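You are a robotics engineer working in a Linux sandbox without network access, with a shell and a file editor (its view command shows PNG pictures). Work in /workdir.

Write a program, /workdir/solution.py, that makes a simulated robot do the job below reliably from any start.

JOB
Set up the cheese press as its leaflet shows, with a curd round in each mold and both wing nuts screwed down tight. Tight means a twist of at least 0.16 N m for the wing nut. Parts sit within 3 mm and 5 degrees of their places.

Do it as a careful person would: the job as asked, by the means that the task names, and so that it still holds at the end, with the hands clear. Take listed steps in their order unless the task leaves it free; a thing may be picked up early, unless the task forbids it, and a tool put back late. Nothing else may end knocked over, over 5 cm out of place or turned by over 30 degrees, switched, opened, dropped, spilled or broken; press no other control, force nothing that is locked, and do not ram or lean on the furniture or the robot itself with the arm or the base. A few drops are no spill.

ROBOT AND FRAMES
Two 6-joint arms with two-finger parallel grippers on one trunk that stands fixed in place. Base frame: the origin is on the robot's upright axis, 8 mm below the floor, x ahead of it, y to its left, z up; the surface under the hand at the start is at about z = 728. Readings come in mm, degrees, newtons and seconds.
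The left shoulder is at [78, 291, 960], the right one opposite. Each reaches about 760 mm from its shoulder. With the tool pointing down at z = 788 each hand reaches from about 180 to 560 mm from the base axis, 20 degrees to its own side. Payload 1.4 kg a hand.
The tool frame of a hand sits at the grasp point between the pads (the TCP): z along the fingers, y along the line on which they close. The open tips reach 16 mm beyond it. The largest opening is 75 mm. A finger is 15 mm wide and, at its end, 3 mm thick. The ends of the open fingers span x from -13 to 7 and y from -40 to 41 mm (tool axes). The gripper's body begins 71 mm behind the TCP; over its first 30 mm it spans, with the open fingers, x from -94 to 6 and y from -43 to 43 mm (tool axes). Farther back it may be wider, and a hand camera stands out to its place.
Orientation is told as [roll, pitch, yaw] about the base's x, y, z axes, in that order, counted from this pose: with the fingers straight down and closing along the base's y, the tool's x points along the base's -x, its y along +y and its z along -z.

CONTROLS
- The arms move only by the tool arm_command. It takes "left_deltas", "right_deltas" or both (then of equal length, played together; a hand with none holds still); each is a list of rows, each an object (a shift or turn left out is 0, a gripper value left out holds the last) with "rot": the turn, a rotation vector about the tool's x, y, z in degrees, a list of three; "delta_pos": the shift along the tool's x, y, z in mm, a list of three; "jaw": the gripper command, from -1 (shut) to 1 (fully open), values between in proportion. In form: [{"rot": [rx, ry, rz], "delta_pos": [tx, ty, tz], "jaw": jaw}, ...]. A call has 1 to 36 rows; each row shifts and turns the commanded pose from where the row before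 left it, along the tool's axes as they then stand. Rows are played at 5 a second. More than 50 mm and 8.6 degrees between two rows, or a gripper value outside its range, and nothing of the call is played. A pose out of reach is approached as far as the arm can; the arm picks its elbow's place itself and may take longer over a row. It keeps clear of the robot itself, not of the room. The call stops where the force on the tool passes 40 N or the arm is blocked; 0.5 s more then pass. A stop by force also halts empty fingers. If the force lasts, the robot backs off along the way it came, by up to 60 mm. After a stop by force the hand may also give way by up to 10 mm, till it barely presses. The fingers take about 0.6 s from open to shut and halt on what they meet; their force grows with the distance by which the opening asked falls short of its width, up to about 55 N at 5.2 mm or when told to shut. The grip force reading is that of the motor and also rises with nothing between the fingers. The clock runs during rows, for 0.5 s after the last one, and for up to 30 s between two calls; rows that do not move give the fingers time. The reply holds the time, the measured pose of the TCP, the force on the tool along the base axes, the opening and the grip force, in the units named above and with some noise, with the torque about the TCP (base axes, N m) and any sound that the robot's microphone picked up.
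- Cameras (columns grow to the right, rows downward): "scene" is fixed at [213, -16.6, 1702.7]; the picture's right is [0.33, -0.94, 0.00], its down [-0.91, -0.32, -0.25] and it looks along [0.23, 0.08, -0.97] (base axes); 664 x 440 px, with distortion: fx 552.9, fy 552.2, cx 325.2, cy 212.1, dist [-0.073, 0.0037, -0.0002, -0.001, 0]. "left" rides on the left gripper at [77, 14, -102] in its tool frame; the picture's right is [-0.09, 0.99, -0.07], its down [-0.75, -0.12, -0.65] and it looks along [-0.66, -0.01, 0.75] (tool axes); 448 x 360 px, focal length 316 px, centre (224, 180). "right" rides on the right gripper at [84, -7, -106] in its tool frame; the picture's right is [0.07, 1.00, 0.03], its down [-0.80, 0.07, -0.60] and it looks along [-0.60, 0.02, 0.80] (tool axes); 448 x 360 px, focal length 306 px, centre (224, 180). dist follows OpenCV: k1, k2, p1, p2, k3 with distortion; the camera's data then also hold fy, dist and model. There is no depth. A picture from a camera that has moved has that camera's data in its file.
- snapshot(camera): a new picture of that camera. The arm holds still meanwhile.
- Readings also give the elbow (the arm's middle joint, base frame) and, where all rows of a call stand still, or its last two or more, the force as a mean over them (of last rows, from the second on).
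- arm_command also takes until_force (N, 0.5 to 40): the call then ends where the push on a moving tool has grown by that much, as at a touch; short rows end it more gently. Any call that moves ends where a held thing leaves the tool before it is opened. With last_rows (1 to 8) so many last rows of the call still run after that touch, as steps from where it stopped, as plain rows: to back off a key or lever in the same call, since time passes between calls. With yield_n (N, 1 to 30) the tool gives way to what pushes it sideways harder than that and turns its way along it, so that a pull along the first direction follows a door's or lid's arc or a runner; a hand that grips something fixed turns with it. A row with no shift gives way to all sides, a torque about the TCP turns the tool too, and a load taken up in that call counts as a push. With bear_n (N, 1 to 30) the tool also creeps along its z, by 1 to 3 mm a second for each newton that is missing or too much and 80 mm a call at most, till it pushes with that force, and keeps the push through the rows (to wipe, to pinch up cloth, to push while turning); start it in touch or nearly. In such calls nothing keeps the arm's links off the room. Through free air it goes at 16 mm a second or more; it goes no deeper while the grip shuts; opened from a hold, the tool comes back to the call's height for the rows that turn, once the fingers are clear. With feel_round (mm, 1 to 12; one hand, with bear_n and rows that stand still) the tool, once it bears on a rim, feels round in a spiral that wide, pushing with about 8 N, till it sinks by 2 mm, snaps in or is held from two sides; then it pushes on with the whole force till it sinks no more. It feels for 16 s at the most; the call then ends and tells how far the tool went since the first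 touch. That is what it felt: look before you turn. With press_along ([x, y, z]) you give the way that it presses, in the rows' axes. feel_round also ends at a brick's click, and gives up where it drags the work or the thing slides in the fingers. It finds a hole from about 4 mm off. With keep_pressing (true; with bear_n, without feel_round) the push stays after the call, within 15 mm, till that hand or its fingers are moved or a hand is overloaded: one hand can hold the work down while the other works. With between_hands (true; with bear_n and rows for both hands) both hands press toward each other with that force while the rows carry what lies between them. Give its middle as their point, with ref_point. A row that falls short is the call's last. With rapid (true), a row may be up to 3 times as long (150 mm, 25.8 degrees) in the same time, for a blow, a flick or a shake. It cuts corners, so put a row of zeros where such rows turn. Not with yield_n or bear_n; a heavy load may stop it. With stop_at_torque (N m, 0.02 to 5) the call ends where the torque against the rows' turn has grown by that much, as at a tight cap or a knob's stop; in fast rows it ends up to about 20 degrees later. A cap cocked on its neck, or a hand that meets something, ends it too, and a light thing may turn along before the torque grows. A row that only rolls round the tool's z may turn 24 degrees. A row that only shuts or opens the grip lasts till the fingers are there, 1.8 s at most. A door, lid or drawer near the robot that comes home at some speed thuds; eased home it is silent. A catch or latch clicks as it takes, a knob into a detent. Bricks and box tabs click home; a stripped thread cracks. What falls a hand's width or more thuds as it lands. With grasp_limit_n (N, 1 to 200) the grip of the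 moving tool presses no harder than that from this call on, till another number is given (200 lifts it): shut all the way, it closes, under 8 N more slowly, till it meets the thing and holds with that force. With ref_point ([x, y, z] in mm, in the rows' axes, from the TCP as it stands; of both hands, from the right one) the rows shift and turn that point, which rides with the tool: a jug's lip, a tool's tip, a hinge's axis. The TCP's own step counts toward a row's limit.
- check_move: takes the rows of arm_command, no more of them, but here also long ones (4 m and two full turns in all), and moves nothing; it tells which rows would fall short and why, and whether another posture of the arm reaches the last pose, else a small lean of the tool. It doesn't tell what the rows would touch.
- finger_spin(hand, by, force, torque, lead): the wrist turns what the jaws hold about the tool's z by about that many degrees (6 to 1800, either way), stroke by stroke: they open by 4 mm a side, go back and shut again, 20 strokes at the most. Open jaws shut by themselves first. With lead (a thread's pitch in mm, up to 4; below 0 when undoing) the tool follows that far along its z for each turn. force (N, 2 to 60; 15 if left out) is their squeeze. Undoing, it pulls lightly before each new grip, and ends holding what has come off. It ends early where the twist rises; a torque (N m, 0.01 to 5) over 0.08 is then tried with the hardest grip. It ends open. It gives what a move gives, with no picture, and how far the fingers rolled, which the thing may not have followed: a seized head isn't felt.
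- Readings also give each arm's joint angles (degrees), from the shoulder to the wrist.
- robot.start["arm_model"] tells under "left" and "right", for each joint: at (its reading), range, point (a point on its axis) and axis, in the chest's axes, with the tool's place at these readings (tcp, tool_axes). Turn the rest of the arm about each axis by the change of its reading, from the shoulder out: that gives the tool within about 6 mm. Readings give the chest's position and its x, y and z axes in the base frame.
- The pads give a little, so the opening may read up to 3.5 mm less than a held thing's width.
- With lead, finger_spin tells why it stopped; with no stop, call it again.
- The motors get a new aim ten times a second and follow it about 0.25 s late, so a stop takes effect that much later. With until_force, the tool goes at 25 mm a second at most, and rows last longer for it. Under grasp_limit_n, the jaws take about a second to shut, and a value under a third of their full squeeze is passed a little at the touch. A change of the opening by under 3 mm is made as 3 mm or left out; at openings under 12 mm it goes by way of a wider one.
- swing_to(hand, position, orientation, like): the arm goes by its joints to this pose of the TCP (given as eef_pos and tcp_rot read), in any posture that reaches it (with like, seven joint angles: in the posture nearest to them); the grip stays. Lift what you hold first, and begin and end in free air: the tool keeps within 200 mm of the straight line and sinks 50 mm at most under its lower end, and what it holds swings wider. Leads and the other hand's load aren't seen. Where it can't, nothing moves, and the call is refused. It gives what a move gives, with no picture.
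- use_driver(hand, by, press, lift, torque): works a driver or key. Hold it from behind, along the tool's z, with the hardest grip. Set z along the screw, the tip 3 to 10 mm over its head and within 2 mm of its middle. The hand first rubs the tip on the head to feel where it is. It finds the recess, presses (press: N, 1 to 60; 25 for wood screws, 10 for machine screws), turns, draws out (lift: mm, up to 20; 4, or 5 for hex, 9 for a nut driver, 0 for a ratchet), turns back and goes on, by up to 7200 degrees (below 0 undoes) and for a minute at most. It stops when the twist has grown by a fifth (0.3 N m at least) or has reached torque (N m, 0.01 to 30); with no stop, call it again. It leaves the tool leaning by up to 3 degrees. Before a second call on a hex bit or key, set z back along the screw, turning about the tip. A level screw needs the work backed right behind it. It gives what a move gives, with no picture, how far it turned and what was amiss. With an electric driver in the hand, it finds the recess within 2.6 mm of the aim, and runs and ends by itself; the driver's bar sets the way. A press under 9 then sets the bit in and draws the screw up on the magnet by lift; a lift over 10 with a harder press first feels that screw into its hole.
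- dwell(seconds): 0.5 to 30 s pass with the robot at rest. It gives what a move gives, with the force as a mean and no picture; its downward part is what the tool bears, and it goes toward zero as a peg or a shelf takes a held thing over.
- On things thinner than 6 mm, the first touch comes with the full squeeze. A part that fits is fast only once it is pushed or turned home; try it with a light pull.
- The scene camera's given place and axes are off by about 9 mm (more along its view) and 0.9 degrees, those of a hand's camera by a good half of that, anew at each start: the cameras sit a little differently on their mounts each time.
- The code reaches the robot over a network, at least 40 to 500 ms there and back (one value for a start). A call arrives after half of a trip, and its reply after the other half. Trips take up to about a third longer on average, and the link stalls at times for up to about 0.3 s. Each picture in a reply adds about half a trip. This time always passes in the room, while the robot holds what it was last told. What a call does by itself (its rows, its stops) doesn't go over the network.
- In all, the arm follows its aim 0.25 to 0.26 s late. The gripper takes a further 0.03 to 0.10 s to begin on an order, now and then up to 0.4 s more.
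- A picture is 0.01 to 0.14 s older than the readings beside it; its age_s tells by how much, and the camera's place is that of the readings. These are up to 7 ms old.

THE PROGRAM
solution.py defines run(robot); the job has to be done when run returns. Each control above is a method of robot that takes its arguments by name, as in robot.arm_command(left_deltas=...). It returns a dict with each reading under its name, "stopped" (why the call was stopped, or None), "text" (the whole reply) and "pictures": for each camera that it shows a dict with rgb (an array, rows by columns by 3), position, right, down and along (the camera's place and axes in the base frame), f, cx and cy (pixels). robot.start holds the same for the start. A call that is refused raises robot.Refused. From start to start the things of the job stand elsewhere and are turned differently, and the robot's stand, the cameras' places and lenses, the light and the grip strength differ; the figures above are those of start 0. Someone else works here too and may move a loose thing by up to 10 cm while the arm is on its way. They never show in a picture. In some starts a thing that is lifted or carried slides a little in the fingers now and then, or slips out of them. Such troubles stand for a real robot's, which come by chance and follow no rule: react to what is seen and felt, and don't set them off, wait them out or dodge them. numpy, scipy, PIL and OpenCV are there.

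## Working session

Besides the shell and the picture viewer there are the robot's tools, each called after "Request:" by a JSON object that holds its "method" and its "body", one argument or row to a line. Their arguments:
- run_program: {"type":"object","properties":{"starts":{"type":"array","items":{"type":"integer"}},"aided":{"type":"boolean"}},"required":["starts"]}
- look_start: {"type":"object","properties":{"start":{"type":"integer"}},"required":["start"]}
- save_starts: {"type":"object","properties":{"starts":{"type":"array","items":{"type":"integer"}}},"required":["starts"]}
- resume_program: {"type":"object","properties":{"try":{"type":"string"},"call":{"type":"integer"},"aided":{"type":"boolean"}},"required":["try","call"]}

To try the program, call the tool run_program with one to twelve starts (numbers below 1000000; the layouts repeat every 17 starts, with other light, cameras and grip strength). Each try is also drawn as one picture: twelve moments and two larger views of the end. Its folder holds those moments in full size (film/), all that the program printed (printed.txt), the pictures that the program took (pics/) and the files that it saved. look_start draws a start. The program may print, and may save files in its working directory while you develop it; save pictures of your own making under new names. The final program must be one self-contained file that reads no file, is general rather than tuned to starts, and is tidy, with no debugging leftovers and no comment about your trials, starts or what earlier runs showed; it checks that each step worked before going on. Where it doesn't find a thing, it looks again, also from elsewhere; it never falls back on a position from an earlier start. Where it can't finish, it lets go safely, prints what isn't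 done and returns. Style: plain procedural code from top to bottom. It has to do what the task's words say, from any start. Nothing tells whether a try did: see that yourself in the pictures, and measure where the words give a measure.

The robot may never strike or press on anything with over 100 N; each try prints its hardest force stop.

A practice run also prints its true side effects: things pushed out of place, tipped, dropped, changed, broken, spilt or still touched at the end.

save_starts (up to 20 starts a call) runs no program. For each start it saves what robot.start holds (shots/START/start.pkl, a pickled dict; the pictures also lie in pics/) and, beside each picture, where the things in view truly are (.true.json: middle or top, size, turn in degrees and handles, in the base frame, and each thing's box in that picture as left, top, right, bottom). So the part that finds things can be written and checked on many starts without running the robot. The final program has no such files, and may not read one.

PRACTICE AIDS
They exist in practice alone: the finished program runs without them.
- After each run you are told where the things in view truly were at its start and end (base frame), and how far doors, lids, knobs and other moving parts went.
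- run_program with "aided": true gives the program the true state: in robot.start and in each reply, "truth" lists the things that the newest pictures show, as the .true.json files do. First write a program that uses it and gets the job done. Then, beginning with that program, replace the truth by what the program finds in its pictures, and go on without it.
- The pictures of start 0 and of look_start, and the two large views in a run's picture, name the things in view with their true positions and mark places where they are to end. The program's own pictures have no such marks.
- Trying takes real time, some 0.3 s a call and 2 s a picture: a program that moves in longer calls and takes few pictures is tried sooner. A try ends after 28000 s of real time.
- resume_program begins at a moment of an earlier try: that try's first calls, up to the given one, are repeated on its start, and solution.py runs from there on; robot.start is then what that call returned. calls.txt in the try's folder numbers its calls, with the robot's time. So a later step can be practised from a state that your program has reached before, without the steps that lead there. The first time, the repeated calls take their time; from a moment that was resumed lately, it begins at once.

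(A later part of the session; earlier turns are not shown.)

View /workdir/runs/046_start220/film/11_3011s.png

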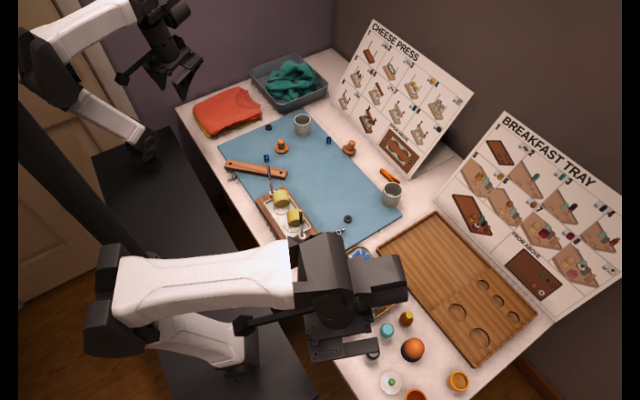

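```bash
cd /workdir/src; cat p8*.py p9*.py
```

```text
# ---------------------------------------------------------------- setting the parts up

# In the leaflet's order: each kind's distance from the base's middle, the height of its place, and
# the height of the top of what it has to pass over or into on its way there.
STACK = {'pan': (0, 27, ROD_TOP), 'curd': (SEAT_X, 34, 34), 'mold': (SEAT_X, 30, 70.4),
         'follower': (SEAT_X, 70.4, 87.6), 'bar': (0, 110.6, ROD_TOP), 'spring': (ROD_X, 128, ROD_TOP),
         'washer': (ROD_X, 153, ROD_TOP), 'nut': (ROD_X, ROD_TOP - 3.3, ROD_TOP)}
PLACES = [(kind, side * STACK[kind][0]) for kind in STACK for side in (1, -1)[:COUNTS[kind]]]
NUT_SEAT, THREAD_PITCH = 161.7, 1.27
TIGHT = 0.16
LEAD = np.array([6, 6, 6, 1])
SWINGS = (0, 0, 0.45, -0.45, 0.9, -0.9, 0.2, -0.2, 1.35, -1.35)


def press():
    base = WORLD['base']
    return [base] + [thing for thing in WORLD['things'] if 'rides' in thing]


def part_at(place):
    return next((thing for thing in WORLD['things'] if 'rides' in thing and thing['place'] == place), None)


def on_press(x, height, spin=0):
    return WORLD['base']['pose'] @ frame(np.array([x, 0, height]) * WORLD['scale'], turn(Z * spin))


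def in_press(place):
    return point(inv(sized(WORLD['base'])), place)


def about(x, rotation):
    """A turn about a place along a thing's x."""
    return frame(x * WORLD['scale'] * X, rotation) @ frame(-x * WORLD['scale'] * X)


def spin_on_press(pose):
    return heading(pose[:3, 0] @ WORLD['base']['pose'][:3, :3])


def work_spot(base, others):
    """Where both hands reach over the rods best, with few things in the way; and these things."""
    poses = spots_on_board((80, 90, 100), 3)
    poses = poses[(off_board(poses[:, :3, 3]) < -45) & (abs(poses[:, 1, 3]) < 30) & (poses[:, 0, 3] > 310)]
    rods = carry(poses, np.array([X, -X]) * ROD_X)[..., :2]
    far = norm(rods - [shoulder(hand)[:2] for hand in HANDS], axis=-1).max(1)
    skins = (carry(inv(poses) @ sized(other), SHAPES[other['kind']]['skin']) for other in others)
    blocked = np.array([distance(dict(base, pose=np.eye(4)), skin * [1, 1, 0]).min(1) < 16 for skin in skins])
    best = (np.exp((far - 375) / 20) + blocked.sum(0) + 2 * abs(poses[:, 0, 0])).argmin()
    return poses[best], [other for other, in_way in zip(others, blocked[:, best]) if in_way]


def shut_in(thing, base, spot):
    """Whether a thing is better taken now than when its turn comes, with the press on the spot."""
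    earlier = PLACES[:[kind for kind, _ in PLACES].index(thing['kind'])]
    parts = [new_thing(kind, spot @ frame([x, 0, STACK[kind][1]])) for kind, x in earlier]
    later = rate_picking(thing, [thing, dict(base, pose=spot), *parts])[1].max()
    return later < POOR and rate_picking(thing, lying_about())[1].max() > later + 5


def place_base(base):
    """Clears a spot near the robot and carries the base there."""
    spot, in_way = work_spot(base, lying_about(base))
    log('spot', spot[:3, 3], [thing['kind'] for thing in in_way])
    for thing in lying_about(base):
        if any(thing is other for other in in_way) or shut_in(thing, base, spot):
            move_aside(thing, dict(base, pose=spot))
    hand, goal = fetch(base, [spot], LIFT, -np.inf)
    put_down(hand, goal, goal)
    if norm(base['pose'][:3, 3] - spot[:3, 3]) > 25 or tilt(base['pose']) > 2.5:
        raise RuntimeError('the base does not stand on its spot')
    base['pose'] = base['pose'] @ frame(rotation=turn(Z * 180 * (base['pose'][1, 0] < 0)))
    WORLD['base'] = base


def measure(thing, spread, views, slack, reaches=NEAR):
    """Fits a thing and the press together."""
    parts, trial = [part for part in press() if part is not thing], dict(thing, rides=None)
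    fit([*parts, trial], [freedom(2, 1.5, 0.3, 1)] * len(parts) + [spread], views, reaches, slack)
    thing.update({key: trial[key] for key in ('pose', 'size', 'score', 'scores', 'shown')})
    if sum((part['scores'] - 0.22) @ part['shown'] for part in parts) < 0:
        raise RuntimeError('the press is not where it was')


def sight(hand, *earlier):
    """Measures the held thing with both hands' cameras. Gives its pose in the press's frame."""
    check_width(hand)
    thing, views = ARMS[hand]['held'], [look(hand), look(OTHER[hand]), *earlier]
    slack = [0.2, 1.5, 1.5][:len(views)]
    before, was = thing['pose'], WORLD['base']['pose']  # dev
    measure(thing, grip_freedom(hand), views, slack)
    if min(thing['scores'][0], thing['score']) < 0.42:
        fit_in_fingers(hand, views, slack, press())
        measure(thing, grip_freedom(hand), views, slack)
    log('sight', 'base', (WORLD['base']['pose'] - was)[:3, 3], WORLD['base']['scores'], thing['kind'], (thing['pose'] - before)[:3, 3], turn_of(thing['pose'][:3, :3] @ before[:3, :3].T), thing['scores'], thing['shown'], '%.3f' % (thing['size'][0] / WORLD['scale']), show=(views, [thing, *press()]))
    keep_grip(hand, views[0])
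    return inv(sized(WORLD['base'])) @ thing['pose']


def bring(hand, pose, step, rest=2):
    arm = ARMS[hand]
    led = frame(pose[:3, 3] + arm['lead'][:3], turn(Z * arm['lead'][3]) @ pose[:3, :3])
    slide(hand, led @ inv(arm['hold']), step, rest=rest, free=False)
    check_width(hand)


def lower(hand, pose, step, hole=0, gain=0.6, free=False):
    """Takes the held thing down to a pose and learns by what shift and spin the arm misses it.

    Gives the height that is left at a place along the thing's x.
    """
    arm, thing = ARMS[hand], ARMS[hand]['held']
    bring(hand, pose, step)
    miss = np.r_[(thing['pose'] - pose)[:3, 3], turn_of((thing['pose'] @ inv(pose))[:3, :3])[2]]
    arm['lead'] = np.clip(arm['lead'] - np.clip(miss, -3, 3) * [1, 1, free, 0.7] * gain, -LEAD, LEAD)
    log('lower', miss[:3] @ WORLD['base']['pose'][:3, :3], turn_of(arm['held']['pose'][:3, :3] @ pose[:3, :3].T), 'lead', arm['lead'][:3] @ WORLD['base']['pose'][:3, :3], arm['force'])
    return point(thing['pose'] - pose, hole * X)[2]


def hover(hand, x, spin, moves):
    """Carries the held thing over its place and brings the other hand's camera to watch it there.

    A long thing hides the press from its own hand's camera, so it is also seen lengthwise once. The
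    move by which that view corrects the aim is given back.
    """
    arm, (_, low, top) = ARMS[hand], STACK[ARMS[hand]['held']['kind']]
    tools = np.array(moves) @ on_press(x, low, spin) @ inv(arm['hold'])
    travel(hand, posture_for(hand, tools[-1]), rest=3)
    arm.update(ahead=list(posture_for(hand, tools)), lead=np.zeros(4))
    own, closing, place = (tools[-1] @ mount(hand))[:3, 2], tools[-1, :3, 1], on_press(x, top)[:3, 3]
    if not x:
        vantage(OTHER[hand], place, (280, 330, 380), (15, 25, 35, 50),
                lambda way: -10 * (way @ closing) ** 2 + 2 * way[:, 2])
        lengthwise = look(OTHER[hand])
    vantage(OTHER[hand], place, (200, 240, 280, 330)[not x:], (15, 25, 35, 50),
            lambda way: 3 * norm(cross(way, own), axis=1) - (4 if x else -2) * (way @ closing) ** 2)
    seeming = sight(hand)
    true = seeming if x else sight(hand, lengthwise)
    log('bias', (seeming - true)[:3, 3], turn_of((seeming @ inv(true))[:3, :3]))
    aim = sized(WORLD['base']) @ seeming @ inv(sized(WORLD['base']) @ true)
    lower(hand, aim @ on_press(x, top + (9 if x else 16), spin), 4, gain=0.7, free=True)
    return aim


def search_step(hand, attempt):
    """A shift of the aim that spirals outward once a few attempts have failed, farthest along the camera's view."""
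    step = turn(Z * 137 * attempt) @ X * np.sqrt(max(attempt - 2, 0)) * [0.75, 0.45, 0]
    return frame(turn(Z * heading(ARMS[hand]['tool'][:3, 0])) @ step)


def dip(hand, pose, hole, gain):
    """Lowers the held thing some way past a pose. Gives whether the hole went along."""
    left = lower(hand, shifted(pose, -8 * Z), 3.5, hole, gain)
    return left < 4 or (left < 6.5 and lower(hand, shifted(pose, -12 * Z), 3.5, hole, 0) < min(left + 2, 8))


def thread(hand, x, top, holes, aim):
    """Dips the held thing on to a top again and again, correcting its aim, till it slides down past it.

    holes are the places along the thing's x that meet a top. A thing with two leans toward the first,
    and is swung about the one that is on its rod in search of the other rod.
    """
    thing, lean = ARMS[hand]['held'], turn(Y * 5 * np.sign(holes[0]))
    failed, outside = dict.fromkeys(holes, 0), holes
    for _ in range(10 + 14 * len(holes)):
        sight(hand)
        misses = [in_press(point(sized(thing), hole * X)) - [x + hole, 0, top] for hole in holes]
        log('thread', *misses)
        outside = [hole for hole, miss in zip(holes, misses)
                   if miss[2] > (-4 if hole in outside else -2) or norm(miss[:2]) > 7]
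        if outside:
            hole, alone = outside[0], len(outside) < len(holes)
            swing = alone * SWINGS[failed[hole] % len(SWINGS)]
            level = search_step(hand, failed[holes[0]]) @ aim @ on_press(x, top) @ about(-hole, turn(Z * swing))
            leaning = level @ about(hole, lean)
            bring(hand, shifted(leaning, 8 * Z), 6, 1)
            if not dip(hand, level if alone else leaning, hole, 0.6 if sum(failed.values()) < 3 else 0.35):
                bring(hand, shifted(leaning, (9 if x else 7.5) * Z), 6)
                failed[hole] += 1
        elif lower(hand, aim @ on_press(x, top - 16), 5) < 6:
            return
        else:
            bring(hand, on_press(x, top + (9 if x else 16)), 6)
    raise RuntimeError(f'the {thing["kind"]} does not go into its place')


def settle(hand, x, height):
    """Sets the held thing down again and again till it stands on the middle of its place."""
    for attempt in range(12):
        if attempt:
            bring(hand, on_press(x, height + (4 if ARMS[hand]['held']['kind'] == 'follower' else 10)), 6, 1)
        lower(hand, on_press(x, height - 1), 3.5)
        miss = sight(hand)[:3, 3] - [x, 0, height]
        log('settle', miss)
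        if norm(miss * [1, 1, 0.3]) < 1.1 + attempt / 8:
            return


def stack(thing, x):
    """Takes a part down to its place and lets go of it. Gives the hand that did it."""
    _, low, top = STACK[thing['kind']]
    rise = (max(top, low + 15) - low + 24) * WORLD['scale']
    moves = [on_press(0, top) @ about(0, turn(Y * lean)) @ inv(on_press(0, low)) for lean in (-7, 7) if not x]
    moves += [frame(Z * height) for height in np.linspace(0, rise, 2 + int(rise / 35))]
    hand, goal = fetch(thing, [on_press(x, low)], moves, FAIR if x else 1.6 * FAIR)
    ARMS[hand]['hold'] = ARMS[hand]['hold'] @ inv(goal) @ on_press(x, low)
    aim = hover(hand, x, 0, moves)
    if top > low:
        nearer = np.copysign(ROD_X, in_press(ARMS[hand]['tool'][:3, 3])[0])
        thread(hand, x, top, (0,) if x else (nearer, -nearer), aim)
    for height in np.arange(top - 40, low + 12, -30):
        lower(hand, on_press(x, height), 8)
    if thing['kind'] in ('curd', 'mold', 'follower', 'spring') or lower(hand, on_press(x, low - 1), 6) > 4:
        settle(hand, x, low)
    let_go(hand, rise)
    return hand


def catch_thread(hand, x, spin):
    """Dips the held nut on to the rod and turns it where it sinks deep, till it holds against a light pull."""
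    heights = [0]
    for attempt in range(24):
        aim = search_step(hand, attempt // 2)
        lower(hand, aim @ on_press(x, ROD_TOP - 3, spin), 3.5)
        miss = sight(hand)[:3, 3] - [x, 0, ROD_TOP]
        log('settle', miss)
        if miss[2] < np.median(heights) + 0.2 and norm(miss[:2]) < 3.5:
            for turned in (50, 100, 150):
                bring(hand, aim @ on_press(x, ROD_TOP - 7, spin - turned), 12)
            bring(hand, aim @ on_press(x, ROD_TOP + 5, spin - 150), 4)
            pulled = sight(hand)[:3, 3] - [x, 0, ROD_TOP]
            log('catch', pulled, ARMS[hand]['force'])
            if -7 < pulled[2] < 1.3 and norm(pulled[:2]) < 5:
                return
            bring(hand, on_press(x, ROD_TOP + 11, spin - 150), 6, 0)
        heights.append(miss[2])
        bring(hand, on_press(x, ROD_TOP + 9, spin), 14, 1)
    raise RuntimeError('the nut does not catch the thread')


def start_nut(nut, x):
    """Starts a nut on its rod and lets go of it. Gives the hand that did it."""
    moves = [on_press(x, rise, -turned) @ inv(on_press(x, 0))
             for turned, rise in ((150, 30), (150, 0), (100, 0), (50, 0), (0, 0), (0, 27))]
    hand, goal = fetch(nut, [on_press(x, STACK['nut'][1], spin) for spin in range(0, 180, 15)], moves, 0.7 * FAIR)
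    hover(hand, x, spin_on_press(goal), moves)
    catch_thread(hand, x, spin_on_press(goal))
    let_go(hand, 30)
    return hand


def sits(thing, place, views, slack):
    """Measures a part, starting from its place on the press. Counts it to the press if it sits there."""
    kind, x = place
    thing.update(pose=on_press(x, thing.get('height', STACK[kind][1]), spin_on_press(thing['pose'])),
                 rides=WORLD['base'], place=place)
    fit(press(), [freedom(3, 2, 0.3, 1)] * len(press()), views, NEAR, slack)
    measure(thing, freedom(2, 2, 3, 2), views, slack, CLOSE)
    if kind == 'nut':
        refit(thing, freedom(1, 1.5, 1, 30), views, slack, press(), 0.42)
    miss = in_press(thing['pose'][:3, 3]) - [x, 0, STACK[kind][1]]
    log('SET', kind, x, miss, tilt(thing['pose']), thing['score'], thing['scores'], thing['shown'], show=(views, [thing, *press()]))
    thing['height'] = STACK[kind][1] + miss[2]
    if kind == 'nut':
        miss = np.maximum(miss, [-99, -99, 0]) * 0.7
    allowed = 2.7 if abs(x) == SEAT_X else 3.6
    if thing['score'] < SEEN or norm(miss * [1, 1, 0.7]) > allowed or tilt(thing['pose']) > 6:
        del thing['rides'], thing['height']
        thing['views'] = views
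        refit(thing, freedom(4, 6, 8, 10), views, slack, press(), 0.55)
        log('loose', in_press(thing['pose'][:3, 3]), tilt(thing['pose']), thing['score'])
    return 'rides' in thing


def handiness(thing, x):
    """Ranks loose parts for a place: one that is nearly there, one that its twin doesn't hinder, one more to that side.

    A lying nut changes hands, so it suits a place if the hand of the other side can pick it up.
    """
    unlike = [other for other in lying_about() if other is thing or other['kind'] != thing['kind']]
    worth, crosswise = rate_picking(thing, lying_about())[1], 0
    if thing['kind'] == 'nut' and tilt(thing['pose']) > 45:
        crosswise = 1 if worth[int(x > 0)].max() > 0.7 * FAIR else -1
    return (norm(in_press(middle(thing))[:2] - [x, 0]) < 30, worth.max() + 3 > rate_picking(thing, unlike)[1].max(),
            crosswise, middle(thing)[1] * x * (-1 if crosswise else 1))


def set_up(place):
    """Takes the handiest loose part of its kind to a place on the press, and checks that it sits there."""
    kind, x = place
    loose = [thing for thing in WORLD['things'] if thing['kind'] == kind and 'rides' not in thing]
    if not loose:
        raise RuntimeError(f'no {kind} is to be seen')
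    thing = max(loose, key=lambda thing: handiness(thing, x))
    hand = start_nut(thing, x) if kind == 'nut' else stack(thing, x)
    if not sits(thing, place, [look(hand), look(OTHER[hand])], [0.2, 1.5]) and thing['score'] <= FOUND:
        raise RuntimeError(f'the {kind} did not stay at its place')


def wing_tool(nut, height, spin):
    """The tool's pose on the wings of a nut that is on its rod."""
    return shifted(on_press(nut['place'][1], height, spin), (nut['seen'] + nut['felt']) * [1, 1, 0]) @ wing_grip()


def stroke(hand, nut, x, spin, last):
    """Turns the gripped nut clockwise, a step at a time, till the last spin or till it is tight.

    It is tight once several readings of the twist, less that of the idle nut, lie well over what is asked.
    The aim gives way to where the rod pushes the hand, so as not to rock the press.
    """
    arm, twists = ARMS[hand], nut['twists']
    while spin > last + 3 and not nut.get('tight'):
        rising = max(twists[-3:]) > np.median(twists) + TIGHT / 2
        step = min(5 if rising else 15 if nut['height'] < NUT_SEAT + 2.2 else 45, spin - last)
        spin, nut['height'] = spin - step, nut['height'] - THREAD_PITCH * step / 360
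        height = np.clip(nut['height'], NUT_SEAT, ROD_TOP - 4)
        nut['pose'], tool = on_press(x, height, spin), wing_tool(nut, height, spin)
        if slide(hand, tool, 18, free=False) or arm['width'] < 0.85 * WING_SPAN * WORLD['scale']:
            return
        nut['felt'] = np.clip(nut['felt'] + (arm['tool'] - tool)[:3, 3] * step / 600, -1.5, 1.5)
        twists.append(arm['torque'][2])
        log('twist', '%.0f' % spin, nut['height'], arm['torque'][2], arm['force'], (wing_grip() @ inv(tool) @ arm['tool'] @ inv(wing_grip()))[:3, 3], arm['width'], nut['felt'][:2])
        nut['tight'] = np.clip(twists[-6:] - np.median(twists) - TIGHT, 0, 0.1).sum() > 0.16


def screw_down(nut, x):
    """Runs a started nut down and tightens it, half a turn at a time."""
    hand = nearer_hand(middle(nut))
    spins = np.arange(0, 360, 5)
    tools = [[on_press(x, ROD_TOP, spin - turned) @ wing_grip() for spin in spins] for turned in range(-20, 181, 20)]
    first = spins[room(hand, posture_for(hand, np.array(tools))).min(0).argmax()]
    nut.update(twists=nut.get('twists', [0.08] * 9), felt=np.zeros(3))
    park(OTHER[hand])
    ARMS[hand]['opening'] = 62
    travel(hand, posture_for(hand, on_press(x, ROD_TOP + 22, first) @ wing_grip()), rest=3)
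    for _ in range(26):
        view = look(hand)
        fit(press(), [freedom(3, 1.5, 0.3, 4)] * len(press()), [view], WIDE, 0.2)
        measure(nut, freedom(0.7, 1, 0.5, 10), [view], [0.2])
        refit(nut, freedom(0.7, 1, 0.5, 30), [view], [0.2], press(), 0.42)
        spin = first + 20 - (first + 20 - spin_on_press(nut['pose'])) % 180
        log('stroke', '%.0f' % first, '%.0f' % spin, in_press(nut['pose'][:3, 3]), nut['score'], WORLD['base']['score'], middle(WORLD['base']), heading(WORLD['base']['pose'][:3, 0]), show=([view], [nut, *press()]))
        if nut['score'] < SEEN or norm(in_press(nut['pose'][:3, 3])[:2] - [x, 0]) > 4:
            raise RuntimeError('the nut is not on its rod')
        nut['height'] = max(nut['height'], in_press(nut['pose'][:3, 3])[2] - 2)
        nut['seen'] = (nut['pose'] - on_press(x, nut['height']))[:3, 3]
        arrive(hand, wing_tool(nut, max(nut['height'], NUT_SEAT), spin), 2.5)
        set_jaws(hand, 0)
        if abs(ARMS[hand]['width'] / WORLD['scale'] - WING_SPAN) < 4:
            stroke(hand, nut, x, spin, first - 180)
        relax(hand)
        set_jaws(hand, 62)
        if nut.get('tight'):
            slide(hand, shifted(ARMS[hand]['tool'], 32 * Z))
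            return
        for spin in (first - 90, first):
            slide(hand, wing_tool(nut, max(nut['height'], NUT_SEAT) + 3, spin), 24, rest=2 * (spin == first))
    raise RuntimeError('a nut does not get tight')


# ---------------------------------------------------------------- the job, and getting over mishaps

def succeeds(action, *arguments):
    """Runs an action. Gives whether it went through."""
    try:
        action(*arguments)
        return True
    except Exception as mishap:
        print(f'Mishap: {mishap}.')
        log('MISHAP', mishap)
        return False


def put_away(hand):
    """Lifts the held thing clear of the press and puts it on the board, or back where it has just been taken from.

    A nut that is down on its rod may have caught the thread, so it is left there.
    """
    arm, thing = ARMS[hand], ARMS[hand]['held']
    arm['firm'] = False
    check_grip(hand)
    if WORLD['base'] and (abs(in_press(middle(thing))[:2]) < [110, 50]).all():
        rise = STACK[thing['kind']][2] + 20 - in_press(thing['pose'][:3, 3])[2]
        if thing['kind'] == 'nut' and 15 < rise < 30:
            slide(hand, shifted(arm['tool'], (rise - 23) * Z), 4, free=False)
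            return
        slide(hand, shifted(arm['tool'], max(rise, 0) * Z), 8)
    if thing['kind'] != 'base' and norm((thing['pose'] - thing['source'])[:3, 3]) > 70:
        succeeds(lambda: put_aside(hand, free_spots(thing, WORLD['things'][0], HANDS)))
    if arm['held']:
        put_down(hand, thing['source'], thing['source'])


def withdraw(hand):
    """Opens the fingers where they are and backs away."""
    arm = ARMS[hand]
    relax(hand)
    arm.update(held=None, load=0, ahead=[], sag=np.zeros(6))
    set_jaws(hand, max(arm['width'] + 14, 45))
    if clearance(hand, arm['posture'][None], arm['width'], lying_about())[0] < 20:
        slide(hand, shifted(arm['tool'], 30 * way_out(arm['tool'])))


def clear_hands():
    for hand in sorted(HANDS, key=lambda hand: bool(ARMS[hand]['held'])):
        if ARMS[hand]['held']:
            succeeds(put_away, hand)
        succeeds(withdraw, hand)
        succeeds(park, hand)
        succeeds(set_jaws, hand, OPENING)


def look_round():
    """Pictures of the whole work place, from other places than before."""
    views = []
    for hand in HANDS:
        for posture in SURVEY * MIRROR[hand] + WORLD['chance'].uniform(-6, 6, SURVEY.shape):
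            if room(hand, posture) > 0 and clearance(hand, posture[None], OPENING, lying_about())[0] > 20:
                travel(hand, posture, rest=3)
                views.append(look(hand))
        park(hand)
    align(views)
    return views


def find_press(views):
    """Moves the base, and all that rides on it, to where it shows best in a wide circle round its last place."""
    base, near = WORLD['base'], best_views(views, middle(WORLD['base']), 10)
    trials = [dict(base), *guesses('base', RESTS['base'], PLAN[norm(PLAN - middle(base)[:2], axis=-1) < 180], near)]
    for trial in trials:
        trial['pose'] = trial['pose'] @ frame(rotation=turn(Z * 180 * (abs(spin_on_press(trial['pose'])) > 90)))
        riders = [dict(part, pose=trial['pose'] @ inv(base['pose']) @ part['pose']) for part in press()[1:]]
        refit(trial, freedom(6, 2, 0.5, 4), near, 1, riders, 0.45)
    best = max(trials, key=lambda trial: trial['score'] + 0.03 * (trial is trials[0]))
    log('review', *[('%.2f' % trial['score'], (trial['pose'] - base['pose'])[:3, 3].round().tolist()) for trial in trials])
    move, base['score'] = best['pose'] @ inv(base['pose']), best['score']
    for part in press():
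        part['pose'] = move @ part['pose']


def review_press(views):
    """Finds the press again and checks its newest parts. Gives those that show near their places, not in them."""
    base = WORLD['base']
    before = base['pose']
    find_press(views)
    if len(press()) == 1 and (base['score'] < 0.4 or norm(base['pose'] - before) > 25):
        WORLD['base'] = None
        return []
    close = []
    for hand in HANDS:
        close += watch(hand, on_press(0, 100)[:3, 3], 2)
        park(hand)
    for kind, x in undone()[:1]:
        if not part_at((kind, x)):
            WORLD['things'].append(dict(new_thing(kind, on_press(x, 0)), rides=base, place=(kind, x)))
    parts = press()[1:]
    for side in (1, -1):
        for place in reversed(PLACES):
            part = part_at(place)
            if side * place[1] >= 0 and part:
                if part.get('tight') or sits(part, place, close, 1) or (place[0] == 'mold' and part['score'] > FOUND):
                    break
    return [part for part in parts
            if 'rides' not in part and part['score'] > FOUND and coloured_right(part, close, 1.3) > 0.3]


def recover():
    clear_hands()
    views = look_round()
    strays = review_press(views) if WORLD['base'] else []
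    take_stock(views)
    for stray in strays:
        alike = [thing for thing in WORLD['things'] if thing['kind'] == stray['kind']]
        if sum('rides' in thing or thing['worth'] > FOUND for thing in alike) < COUNTS[stray['kind']]:
            WORLD['things'].append(stray)


def first_look(aside):
    """Calibrates the arms, and finds the board and the parts."""
    WORLD.update(level=np.eye(4), scale=1.0, doubt=0.03)
    for arm in ARMS.values():
        arm.update(calibration=CALIBRATION, cast=np.zeros(3))
    views = survey(aside)
    calibrate(views)
    for view in views:
        prepare_view(view)
    find_board(views)
    take_stock(views)
    for hand in HANDS:
        set_jaws(hand, OPENING)
    if len(WORLD['things']) < sum(COUNTS.values()):
        take_stock(views + look_round())


def undone():
    return [place for place in PLACES if not part_at(place) or not part_at(place).get('tight', place[0] != 'nut')]


def next_step():
    place = undone()[0]
    if not WORLD['base']:
        bases = [thing for thing in WORLD['things'] if thing['kind'] == 'base']
        if not bases:
            raise RuntimeError('the base is not to be seen')
        place_base(bases[0])
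    elif part_at(place):
        screw_down(part_at(place), place[1])
    else:
        set_up(place)


def work():
    """Takes the steps in their order; after a mishap it clears the hands and looks at everything anew."""
    mishaps = 0
    for _ in range(3 * len(PLACES)):
        if not succeeds(next_step):
            mishaps += 1
            succeeds(recover)
        if not undone() or mishaps == 10:
            return


def run(robot):
    begin(robot)
    if any(succeeds(first_look, aside) for aside in (0, 6, -6)):
        work()
        clear_hands()
    for kind, x in undone():
        print('Not done: the', ('right ', '', 'left ')[int(np.sign(x)) + 1] + kind)
    if not undone():
        print('The press is set up and both wing nuts are tight.')
```

```bash
cd /workdir/src; cat p5*.py; sed -n 1,265p p3*.py
```

```text
# ---------------------------------------------------------------- finding the board and the parts

CELL = 3.0
PLAN = np.dstack(np.meshgrid(np.arange(120, 820, CELL), np.arange(-480, 480, CELL), indexing='ij'))
TABLE_HEIGHT = 728
# The score from which a fit counts: anywhere, and where the thing is expected.
FOUND, SEEN = 0.34, 0.26
# Turns logarithms of red, green and blue into brightness, redness and yellowness.
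TONE = np.array([[1 / 3, 1, 0], [1 / 3, -1, 1], [1 / 3, 0, -1]], np.float32)


def at_height(places, height):
    return np.concatenate([places[..., :2], (np.zeros(places.shape[:-1]) + height)[..., None]], -1)


def tones_at(views, points):
    """What colour each view shows at an array (rows, columns) of points; NaN where it shows none."""
    tones = []
    for view in views:
        pixels = project(view, points)[0]
        shown = (sample(view['free'], pixels) > 0.9) & ~screened(points, view['pose'][:3, 3])
        tone = sample(view['colour'], pixels) @ TONE - ARMS[view['hand']]['cast']
        tones.append(np.where(shown[..., None], tone, np.nan))
    return np.array(tones)


def share(flags, tones):
    """In what share of the views that show a place the flag is set."""
    return flags.sum(0) / (np.isfinite(tones[..., 0]).sum(0) + 0.5)


def board_guess(views, height):
    tones = tones_at(views, at_height(PLAN, height))
    centre = (abs(PLAN - [450, 0]) < [130, 200]).all(-1)
    usual = np.zeros((len(views), 1, 1, 3))
    for hand in HANDS:
        own = np.array([view['hand'] == hand for view in views])
        seen = tones[own][:, centre].reshape(-1, 3)
        usual[own] = np.median(seen[seen[:, 1] < np.nanmedian(seen[:, 1])], 0)
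    like = share(norm((tones - usual) * [0.3, 1, 1], axis=-1) < 0.15, tones) > 0.4
    labels, _ = ndimage.label(ndimage.binary_opening(like, iterations=2))
    cells = PLAN[labels == 1 + np.bincount(labels.ravel())[1:].argmax()]
    place, sides, angle = cv2.minAreaRect(cells.astype(np.float32))
    board = new_thing('board', frame([*place, height], turn(Z * (angle + 90 * (sides[1] > sides[0])))))
    board['size'] = np.array([(max(sides) + CELL) / 550, (min(sides) + CELL) / 338, 1])
    return board


def find_board(views):
    """Fits the work board and turns the frame of reference so that the board lies level."""
    loose = np.diag(np.square([20, 20, 20, 2, 2, 3, 0.05, 0.05, 0.01]))
    boards = [board_guess(views, TABLE_HEIGHT + rise) for rise in (-15, -5, 5, 15, 25)]
    for board in boards:
        fit([board], [loose], views, (9, 7, 6, 5, 4, 3, 3, 2, 2), 0.5)
    board = WORLD['board'] = max(boards, key=lambda thing: thing['score'])
    if board['score'] < FOUND:
        raise RuntimeError('the work board is not to be seen')
    place = board['pose'][:3, 3]
    WORLD['level'] = frame(place, turn(np.degrees(cross(board['pose'][:3, 2], Z)))) @ frame(-place)
    board['pose'] = WORLD['level'] @ board['pose']
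    for view in views:
        locate_camera(view)
    top = at_height(PLAN, place[2])
    for hand in HANDS:
        tones = tones_at([view for view in views if view['hand'] == hand], top)
        ARMS[hand]['cast'] = np.nanmedian(tones[:, off_board(PLAN) < 0], (0, 1))


BOARD_THICKNESS = 12.0
COUNTS = {'base': 1, 'pan': 1, 'bar': 1, 'curd': 2, 'mold': 2, 'follower': 2, 'spring': 2, 'washer': 2, 'nut': 2}
# Each kind's tone against the board's, and how far it may differ from that.
TONES = {'base': ([-.1, .55, .58], [.6, .12, .28]), 'pan': ([.55, .2, .1], [.25, .09, .08]),
         'bar': ([-.15, .56, .54], [.6, .11, .22]), 'curd': ([.1, .38, .77], [.7, .11, .22]),
         'mold': ([0, .25, .15], [.45, .07, .08]), 'follower': ([-.5, .6, .62], [.7, .11, .22]),
         'spring': ([-.8, -.25, -.45], [.6, .17, .15]), 'washer': ([-.9, .25, .05], [.38, .08, .07]),
         'nut': ([-.3, .24, .07], [.8, .08, .1])}
# The ways in which a kind can rest: its rotation, and after what turn about the upright it looks the same.
STANDING, LYING = (np.eye(3), 1), (turn(X * 90), 180)
PROPPED = [(turn(lean), 360) for lean in (17 * X, 34 * X, 12 * Y)]
RESTS = {'base': [(np.eye(3), 180)], 'pan': [(np.eye(3), 180)], 'bar': [(np.eye(3), 180), LYING],
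         'curd': [STANDING, LYING], 'mold': [STANDING, LYING], 'spring': [STANDING, LYING],
         'follower': [STANDING, (turn(X * 112), 360)], 'washer': [STANDING],
         'nut': [(np.eye(3), 180), *[(turn(X * 90) @ turn(Z * roll), 360) for roll in (18, -18)],
                 (turn(X * 123), 360)]}


def is_round(kind):
    return RESTS[kind][0] is STANDING


def off_board(places):
    """How far places lie outside the board's outline; below zero on the board."""
    board = WORLD['board']
    local = (places[..., :2] - board['pose'][:2, 3]) @ board['pose'][:2, :2]
    return (abs(local) - board['size'][:2] * [275, 169]).max(-1)


def ground(places):
    return WORLD['board']['pose'][2, 3] - BOARD_THICKNESS * (off_board(places) > 0)


def likeness(kind, tones, leeway):
    """How much tones are like a kind's; how far a strong colour goes counts little."""
    usual, spread = TONES[kind]
    unlike = norm((np.clip(tones, 0.3 * tones - [9, .3, .4], 0.3 * tones + [9, .45, .55]) - usual) / spread, axis=-1)
    return np.nan_to_num(1 / (1 + (unlike / 2.3 / leeway) ** 6))


def best_views(views, place, count):
    """The nearest views that show a place and its surroundings."""
    around = place + 20 * np.array([[X, -X, Y, -Y, 0 * X]])
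    worth = np.array([sample(view['free'], project(view, around)[0]).mean() ** 2 / norm(view['pose'][:3, 3] - place)
                      * ~screened(place, view['pose'][:3, 3]) for view in views])
    return [views[k] for k in np.argsort(-worth)[:count] if worth[k] > 0]


def edge_maps(view):
    """For eight directions: how clearly an edge of that direction runs near each pixel."""
    if 'bins' not in view:
        field = view['edges'] * view['free'][..., None]
        maps = []
        for angle in np.arange(8) * np.pi / 4:
            here = np.maximum(field @ np.float32([np.cos(angle), np.sin(angle)]), 0) ** 2
            clear = here / (here + 2) * here / (dot(field, field) + 1e-9)
            maps.append(cv2.GaussianBlur(cv2.dilate(clear, np.ones((3, 3))), (0, 0), 1.0))
        view['bins'] = np.array(maps) - 0.7 * cv2.GaussianBlur(np.mean(maps, 0), (0, 0), 8)
        view['bins'] = np.where(view['free'] > 0, view['bins'], 0.15).astype(np.float16)
    return view['bins']


def match_shifts(thing, shifts, views):
    """How well the thing's edges meet those of the pictures at each of many shifts."""
    number, local, ways = visible_edges(thing, views, ())
    pose, total, count = sized(thing), np.zeros(len(shifts)), 10
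    for k, view in enumerate(views):
        own = np.flatnonzero(number == k)
        own = own[::len(own) // 40 + 1]
        rotation, maps = view['pose'][:3, :3], edge_maps(view)
        points = (carry(pose, local[own]) - view['pose'][:3, 3]) @ rotation
        normal = cross(points, ways[own] @ pose[:3, :3].T @ rotation)
        direction = np.round(np.arctan2(normal[:, 1], normal[:, 0]) * 8 / np.pi).astype(int) % 8
        x, y, z = (points.T[:, :, None] + (shifts @ rotation).T[:, None]).astype(np.float32)
        column = (x / z * view['f'] + view['centre'][0] + 0.5).astype(int).clip(0, maps.shape[2] - 1)
        row = (y / z * view['f'] + view['centre'][1] + 0.5).astype(int).clip(0, maps.shape[1] - 1)
        total += maps[direction[:, None], row, column].sum(0, np.float32)
        count += len(own)
    return total / count


def resting(kind, rotation, place):
    """A thing so turned, with its middle over a place and its lowest point at that place's height."""
    thing = new_thing(kind, frame(rotation=rotation))
    lowest = carry(sized(thing), SHAPES[kind]['skin'])[:, 2].min()
    thing['pose'][:3, 3] = place - [*middle(thing)[:2], lowest]
    return thing


def guesses(kind, rests, cells, views):
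    """The best ways to rest such a thing on one of some neighbouring cells."""
    centre = cells.mean(0)
    outward = unit(np.array([*(off_board(centre + np.eye(2)) - off_board(centre)), 0]))
    on_edge = abs(off_board(cells)) < 0.6 * SHAPES[kind]['reach']
    found = []
    for (rotation, period), lean in itertools.product(rests, (0, 14, 27)):
        places = at_height(cells, ground(cells))
        if lean:
            places = at_height(cells[on_edge], WORLD['board']['pose'][2, 3] - BOARD_THICKNESS)
        if not len(places) or (lean and period > 1):
            continue
        for spin in np.arange(0, period, min(360 / SHAPES[kind]['reach'], 18)):
            thing = resting(kind, turn(cross(Z, outward) * lean) @ turn(Z * spin) @ rotation, places.mean(0))
            scores = match_shifts(thing, places - places.mean(0), views)
            thing['pose'][:3, 3] += places[scores.argmax()] - places.mean(0)
            thing['score'] = scores.max()
            found.append(thing)
    return sorted(found, key=lambda thing: -thing['score'])[:3]


def coloured_right(thing, views, leeway):
    """In what share of the pictures the thing's inside has the colour of its kind."""
    skin = SHAPES[thing['kind']]['skin']
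    inside = SHAPES[thing['kind']]['middle'] * 0.3 + skin * 0.7
    tones = tones_at(views, carry(sized(thing), inside)[None]).reshape(-1, 3)
    return share(likeness(thing['kind'], tones, leeway), tones)


def overlap(thing, others):
    skin = carry(sized(thing), SHAPES[thing['kind']]['skin'])
    return any(norm(middle(other) - middle(thing)) < 12 or (distance(other, skin) < 0).mean() > 0.12
               for other in others)


def bare_ground(views):
    """The cells of the plan in which some pictures show the plain board or table."""
    points = at_height(PLAN, ground(PLAN))
    tones = tones_at(views, points)
    beside = off_board(PLAN)
    table = np.nanmedian(tones[:, (beside > 8) & (beside < 30)], (0, 1))
    plain = norm((tones - (beside > 0)[..., None] * table) * [0.22, 1, 1], axis=-1) < 0.14
    for k, view in enumerate(views):
        busy = cv2.dilate(norm(view['edges'], axis=2), np.ones((5, 5)))
        plain[k] &= sample(busy, project(view, points)[0]) < 1.5
    return share(plain, tones)


def detect(kind, views, area, others, leeway):
    """The things of a kind that the views show in an area of the plan, the likeliest first.

    A leeway over 1 lets the colour differ more, and be seen in less of a place; a wide one lets it lie propped up.
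    """
    height = {'nut': 7, 'follower': 12}.get(kind, min(SHAPES[kind]['middle'][2], 22))
    points = at_height(PLAN, ground(PLAN) + height)
    tones = tones_at(views, points)
    breadth = {'base': 22, 'pan': 16, 'bar': 7, 'curd': 7, 'mold': 8, 'follower': 6}.get(kind, 2)
    likely = area & (ndimage.gaussian_filter(share(likeness(kind, tones, leeway), tones), breadth / CELL)
                     > (0.35 if breadth == 2 else 0.55) / leeway ** 2)
    for other in others:
        likely[likely] = distance(other, points[likely]) > 3
    cells, rough = PLAN[likely], []
    tiles = np.unique(cells // 60, axis=0, return_inverse=True)[1].ravel()
    for tile in np.unique(tiles):
        near = best_views(views, points[likely][tiles == tile].mean(0), 6)
        rough += guesses(kind, RESTS[kind] + PROPPED * (leeway > 1.6), cells[tiles == tile], near) if near else []
    rough = sorted(rough, key=lambda thing: -thing['score'])[:20]
    for thing in rough:
        near = best_views(views, middle(thing), 10)
        thing['rough'] = thing['score']
        fit([thing], [freedom(6, 3, 8, 10, WORLD['doubt'])], near, CLOSE, others=others)
        thing['colour'] = coloured_right(thing, near, leeway)
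        thing['worth'] = (thing['score'] + thing['rough']) / 2 * min(1, 0.4 + thing['colour'])
        thing['views'] = near[:6]
    found = []
    for thing in sorted(rough, key=lambda thing: -thing['worth']):
        if not overlap(thing, [*others, *found]):
            found.append(thing)
    return found


# ---------------------------------------------------------------- the parts' shapes

def circle(radius, x=0.0):
    return dict(radius=radius, centre=np.array([x, 0.0]))


def polygon(corners):
    corners = np.array(corners, float)
    normals = unit(np.roll(corners, -1, 0) - corners) @ [[0, -1], [1, 0]]
    normals *= np.sign(dot(normals, corners - corners.mean(0)))[:, None]
    return dict(corners=corners, normals=normals, levels=dot(normals, corners))


def rectangle(length, width):
    return polygon(np.array([[1, 1], [-1, 1], [-1, -1], [1, -1]]) * [length / 2, width / 2])


def solid(section, low, high, holes=(), rotation=np.eye(3), creases=True):
    """A section with holes, drawn out from low to high along the z axis of rotation."""
    return dict(section=section, low=low, high=high, holes=holes, rotation=rotation, creases=creases)


def along_section(section, spacing):
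    """Points round a section and the direction in which it runs at each."""
    if 'radius' in section:
        angle = np.linspace(0, 2 * np.pi, max(12, int(6.3 * section['radius'] / spacing)), endpoint=False)
        out = np.c_[np.cos(angle), np.sin(angle)]
        return section['centre'] + out * section['radius'], out @ [[0, 1], [-1, 0]]
    places, ways = [], []
    for a, b in zip(section['corners'], np.roll(section['corners'], -1, 0)):
        count = max(1, round(norm(b - a) / spacing))
        places += [a + (b - a) * (k + 0.5) / count for k in range(count)]
        ways += [unit(b - a)] * count
    return np.array(places), np.array(ways)


def shape(spacing, *solids):
    """Edge samples (place, direction, radius of a cylinder's outline) and surface points of solids."""
    edges, skin = [], []
    for piece in solids:
        low, high, rotation = piece['low'], piece['high'], piece['rotation']
        count = max(1, round((high - low) / spacing))
        heights = low + (high - low) * (np.arange(count) + 0.5) / count
        section, rows = piece['section'], []
        for outline, z in itertools.product((section, *piece['holes']), (low, high)):
            rows += [(*place, z, *way, 0, 0) for place, way in zip(*along_section(outline, spacing))]
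        if 'radius' in section:
            rows += [(*section['centre'], z, *Z, side * section['radius']) for z in heights for side in (1, -1)]
        elif piece['creases']:
            rows += [(*corner, z, *Z, 0) for z in heights for corner in section['corners']]
        edges.append(np.array(rows) @ block_diag(rotation, rotation, 1).T)
        skin += [rotation @ [*place, z] for place in along_section(section, 9)[0]
                 for z in np.linspace(low, high, 2 + int((high - low) / 12))]
    skin = np.array(skin)
    middle = (skin.min(0) + skin.max(0)) / 2
    return dict(solids=solids, edges=np.vstack(edges), skin=skin, middle=middle,
                height=skin[:, 2].max(), reach=norm(skin - middle, axis=1).max() + 3)


ROD_X, ROD_RADIUS, ROD_TOP, BASE_TOP = 84.4, 3.3, 171.5, 25.0
SEAT_X, SEAT_TOP, PAN_FLOOR, PAN_RIM = 33.8, 7.0, 3.0, 14.5
WING = np.array([[5, 1.4], [11.2, 3], [20, 14.4], [18.3, 19.6], [12.2, 19.5], [6, 10.6]])
WING_SPAN, OVER_HUB = 40.0, 12.5
UPRIGHT_PLATE = np.array([X, Z, -Y]).T
SHAPES = {
    'board': shape(12, solid(rectangle(550, 338), -12, -1.2, creases=False)),
    'base': shape(7, solid(rectangle(210.2, 99), 0, BASE_TOP),
                  *[solid(circle(ROD_RADIUS, x), BASE_TOP, ROD_TOP) for x in (ROD_X, -ROD_X)]),
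    'pan': shape(6, solid(rectangle(144, 75), 0, PAN_RIM, [rectangle(138.4, 69.4)], creases=False),
                 solid(rectangle(138.4, 69.4), 1, PAN_FLOOR, creases=False),
                 *[solid(circle(radius, x), top - 0.4, top) for x in (SEAT_X, -SEAT_X)
                   for radius, top in ((24.6, PAN_FLOOR + 0.8), (23, SEAT_TOP))],
                 *[solid(circle(9.5, x), 0, 21.3, [circle(4.5, x)]) for x in (ROD_X, -ROD_X)]),
    'bar': shape(6, solid(rectangle(201.5, 30.6), 0, 17.4, [circle(4.5, x) for x in (ROD_X, -ROD_X)])),
    'curd': shape(5, solid(circle(23), 2.6, 33.8), solid(circle(20.4), 0, 36.4)),
    'mold': shape(5, solid(circle(27.8), 0, 57.6, [circle(25.6)])),
    'follower': shape(4, solid(circle(23.75), 0, 7.7), solid(circle(11), 7.7, 39.6)),
    'spring': shape(3, solid(circle(8.2), 0.4, 24.7, [circle(5.5)])),
    'washer': shape(1.8, solid(circle(12), 0, 8.7, [circle(4.6)])),
    'nut': shape(2.5, solid(circle(7.7), 0, 10.5, [circle(4.2)]),
                 *[solid(polygon(WING * [side, 1]), -1.7, 1.7, rotation=UPRIGHT_PLATE, creases=False)
                   for side in (1, -1)]),
}


def new_thing(kind, pose):
    return dict(kind=kind, pose=pose, size=np.full(3, WORLD['scale']), score=0.0, awkward=0)


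def sized(thing):
    """The thing's pose with its scale, and with the squash that fingers give a soft thing."""
    return thing['pose'] @ thing.get('squash', np.eye(4)) * np.r_[thing['size'], 1]


def middle(thing):
    return point(sized(thing), SHAPES[thing['kind']]['middle'])


def section_distance(section, places):
    if 'radius' in section:
        return norm(places - section['centre'], axis=-1) - section['radius']
    return (places @ section['normals'].T - section['levels']).max(-1)


def distance(thing, points):
    """How far each point is from the thing; below zero inside it."""
    local, least = carry(inv(sized(thing)), points), np.inf
    for piece in SHAPES[thing['kind']]['solids']:
        p = local @ piece['rotation']
        flat = section_distance(piece['section'], p[..., :2])
        for hole in piece['holes']:
            flat = np.maximum(flat, -section_distance(hole, p[..., :2]))
        tall = np.maximum(piece['low'] - p[..., 2], p[..., 2] - piece['high'])
        least = np.minimum(least, np.where((flat > 0) & (tall > 0), np.hypot(flat, tall), np.maximum(flat, tall)))
    return least


def section_span(section, start, way):
    """Where lines enter and leave a section, in multiples of way."""
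    if 'radius' in section:
        start = start - section['centre']
        a, b = dot(way, way) + 1e-12, dot(start, way)
        half = np.sqrt(np.maximum(b * b - a * (dot(start, start) - section['radius'] ** 2), 0))
        return (-b - half) / a, (-b + half) / a
    rate = way @ section['normals'].T + 1e-12
    meet = (section['levels'] - start @ section['normals'].T) / rate
    return np.where(rate < 0, meet, -1e6).max(-1), np.where(rate > 0, meet, 1e6).min(-1)


def hides(thing, points, eyes):
    """Whether the thing stands between each point and its eye."""
    back = inv(sized(thing))
    start = carry(back, points)
    way = carry(back, eyes) - start
    length, inside = norm(way, axis=-1), 0
    for piece in SHAPES[thing['kind']]['solids']:
        p, w = start @ piece['rotation'], way / length[..., None] @ piece['rotation'] + 1e-12
        a, b = (piece['low'] - p[..., 2]) / w[..., 2], (piece['high'] - p[..., 2]) / w[..., 2]
        first, last = np.maximum(np.minimum(a, b), 0), np.minimum(np.maximum(a, b), length)
        for section in (piece['section'], *piece['holes']):
            enter, leave = section_span(section, p[..., :2], w[..., :2])
            through = np.maximum(np.minimum(leave, last) - np.maximum(enter, first), 0)
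            inside = inside + (through if section is piece['section'] else -through)
    return inside > 0.6


# ---------------------------------------------------------------- fitting shapes to pictures

# How many pixels far a fit looks for edges, round by round.
WIDE, NEAR, CLOSE = (12, 9, 6, 4, 3, 3, 2, 2), (8, 6, 4, 3, 3, 2, 2), (5, 4, 3, 3, 2, 2)


def visible_edges(thing, views, others):
    """The thing's edge samples that show: view number, place and direction in the thing's frame."""
    pose, edges = sized(thing), SHAPES[thing['kind']]['edges']
    eyes = np.array([view['pose'][:3, 3] for view in views])
    to_eye = carry(inv(pose), eyes)[:, None] - edges[:, :3]
    sideways = cross(edges[:, 3:6], to_eye)
    lean = np.minimum(abs(edges[:, 6:]) / (norm(sideways, axis=-1, keepdims=True) + 1e-9), 1)
    local = edges[:, :3] + (unit(sideways) * edges[:, 6:] * np.sqrt(1 - lean ** 2)
                            + unit(cross(sideways, edges[:, 3:6])) * abs(edges[:, 6:]) * lean)
    points = carry(pose, local)
    shown = np.array([sample(view['free'], project(view, p[None])[0])[0] > 0.9 for view, p in zip(views, points)])
    number, index = np.nonzero(shown & (lean[..., 0] < 0.8) & (norm(sideways, axis=-1) > 0.1 * norm(to_eye, axis=-1)))
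    keep = ~hides(thing, points[number, index], eyes[number]) & ~screened(points[number, index], eyes[number])
    centre = middle(thing)
    for other in others:
        away = middle(other) - centre
        aside = norm(cross(unit(eyes - centre), away), axis=1).min()
        if other is not thing and aside < SHAPES[thing['kind']]['reach'] + SHAPES[other['kind']]['reach']:
            keep &= ~hides(other, points[number, index], eyes[number])
    return number[keep], local[number[keep], index[keep]], edges[index[keep], 3:6]


def find_edges(views, number, points, ways, reach):
    """Looks to both sides of each edge sample for an edge in its picture.

    Gives how many pixels off the edge lies, how clear it is (0 to 1), and the pixels per mm
    by which a shift of the sample moves it toward that side.
    """
    poses = np.array([view['pose'] for view in views])[number]
    focal = np.array([view['f'] for view in views])[number, None]
    local = np.einsum('ni,nij->nj', points - poses[:, :3, 3], poses[:, :3, :3])
    depth = np.maximum(local[:, 2:], 1)
    plane = cross(local, np.einsum('ni,nij->nj', ways, poses[:, :3, :3]))
    plane /= norm(plane[:, :2], axis=1, keepdims=True) + 1e-9
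    normal = plane[:, :2]
    steps = np.arange(-np.ceil(reach) - 1, np.ceil(reach) + 2)
    pixels = (local[:, :2] / depth * focal)[:, None] + steps[:, None] * normal[:, None]
    field = np.zeros(pixels.shape, np.float32)
    for k in np.unique(number):
        at = pixels[number == k] + views[k]['centre']
        field[number == k] = sample(views[k]['edges'], at) * sample(views[k]['free'], at)[..., None]
    response = dot(field, np.c_[normal[:, 0] ** 2 - normal[:, 1] ** 2, 2 * normal[:, 0] * normal[:, 1]][:, None])
    before, here, after = response[:, :-2], np.maximum(response[:, 1:-1], 0), response[:, 2:]
    clear = here ** 2 / (here ** 2 + 1) * here ** 2 / (dot(field, field)[:, 1:-1] + 1e-9)
    clear *= (here > before) & (here >= after)
    best = np.arange(len(points)), (clear * np.exp(-(steps[1:-1] / reach) ** 2)).argmax(1)
    bend = np.maximum(2 * here[best] - before[best] - after[best], 1e-6)
    offset = steps[1:-1][best[1]] + np.clip((after[best] - before[best]) / (2 * bend), -0.5, 0.5)
    return offset, clear[best], np.einsum('nij,nj->ni', poses[:, :3, :3], plane) * focal / depth


def freedom(shift, rise, lean, spin, grow=1e-5):
    """How far a fit may move a thing: a covariance of its shift, turn and three scales."""
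    return block_diag(np.diag(np.square([shift, shift, rise, lean, lean, spin])),
                      grow ** 2 * np.ones((3, 3)) + 1e-10 * np.eye(3))


def camera_freedom(view, slack):
    """How far a camera may be off: by slack mm to any side, and by the play of the arm's first joint."""
    swing = view['jacobian'][:, 0] * slack / 5
    return np.diag(np.repeat([slack, min(slack, 1) / 4], 3) ** 2) + np.outer(swing, swing)


def fit(things, freedoms, views, reaches, slack=1.0, others=()):
    """Moves the things till their edges lie on those of the pictures, and scores them.

    Each camera may be off by slack mm (one number, or one for each view). A thing's entry
    'rides' names an earlier thing that it is fixed to.
    """
    count = 9 * len(things)
    eyes = np.array([view['pose'][:3, 3] for view in views])
    prior = block_diag(*map(inv, [*freedoms, *map(camera_freedom, views, np.ones(len(views)) * slack)]))
    state = np.zeros(len(prior))
    lead = [next((j for j, t in enumerate(things) if t is thing.get('rides')), k) for k, thing in enumerate(things)]
    for round_number, reach in enumerate((*reaches, 2)):
        if round_number % 3 == 0 or round_number == len(reaches):
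            samples = [visible_edges(thing, views, [*things, *others]) for thing in things]
        slopes, offsets, clears = [], [], []
        pivots = [middle(things[k]) for k in lead]
        for thing, k, pivot, (number, local, ways) in zip(things, lead, pivots, samples):
            pose = sized(thing)
            points = carry(pose, local)
            shift, rotation = state[count:].reshape(-1, 2, 3)[number].transpose(1, 0, 2)
            seen = points + shift + np.radians(cross(rotation, points - eyes[number]))
            offset, clear, pull = find_edges(views, number, seen, ways @ pose[:3, :3].T, reach)
            slope = np.zeros((len(points), len(state)))
            slope[:, 9 * k:9 * k + 9] = np.c_[pull, np.radians(cross(points - pivot, pull)),
                                              pull @ pose[:3, :3] * local]
            slope[np.arange(len(points))[:, None], count + 6 * number[:, None] + np.arange(6)] = \
                np.c_[pull, np.radians(cross(points - eyes[number], pull))]
            slopes.append(slope)
            offsets.append(offset)
            clears.append(clear)
            support = clear * np.exp(-(offset / np.maximum(1.2, 0.8 * norm(pull, axis=1))) ** 2)
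            thing['shown'] = np.bincount(number, minlength=len(views))
            thing['scores'] = np.bincount(number, support, len(views)) / (thing['shown'] + 2)
            thing['score'] = support.sum() / (len(support) + 10)
        if round_number == len(reaches):
            for view, (shift, rotation) in zip(views, state[count:].reshape(-1, 2, 3)):
                view['fitted'] = frame(view['pose'][:3, 3] - shift, turn(-rotation) @ view['pose'][:3, :3])
            return
        slope, offset, clear = np.vstack(slopes), np.concatenate(offsets), np.concatenate(clears)
        step = np.zeros(len(state))
        for tolerance in (reach, reach / 2, reach / 3):
            weighted = slope.T * clear / (1 + ((offset - slope @ step) / tolerance) ** 2) ** 2 / (1 + tolerance ** 2)
            step = np.linalg.solve(weighted @ slope + prior, weighted @ offset - prior @ state)
        state += step
        for thing, k, pivot in zip(things, lead, pivots):
            shift, rotation, grow = step[9 * k:9 * k + 9].reshape(3, 3)
            thing['pose'] = frame(pivot + shift, turn(rotation)) @ frame(-pivot) @ thing['pose']
            thing['size'] = thing['size'] * (1 + grow)
```

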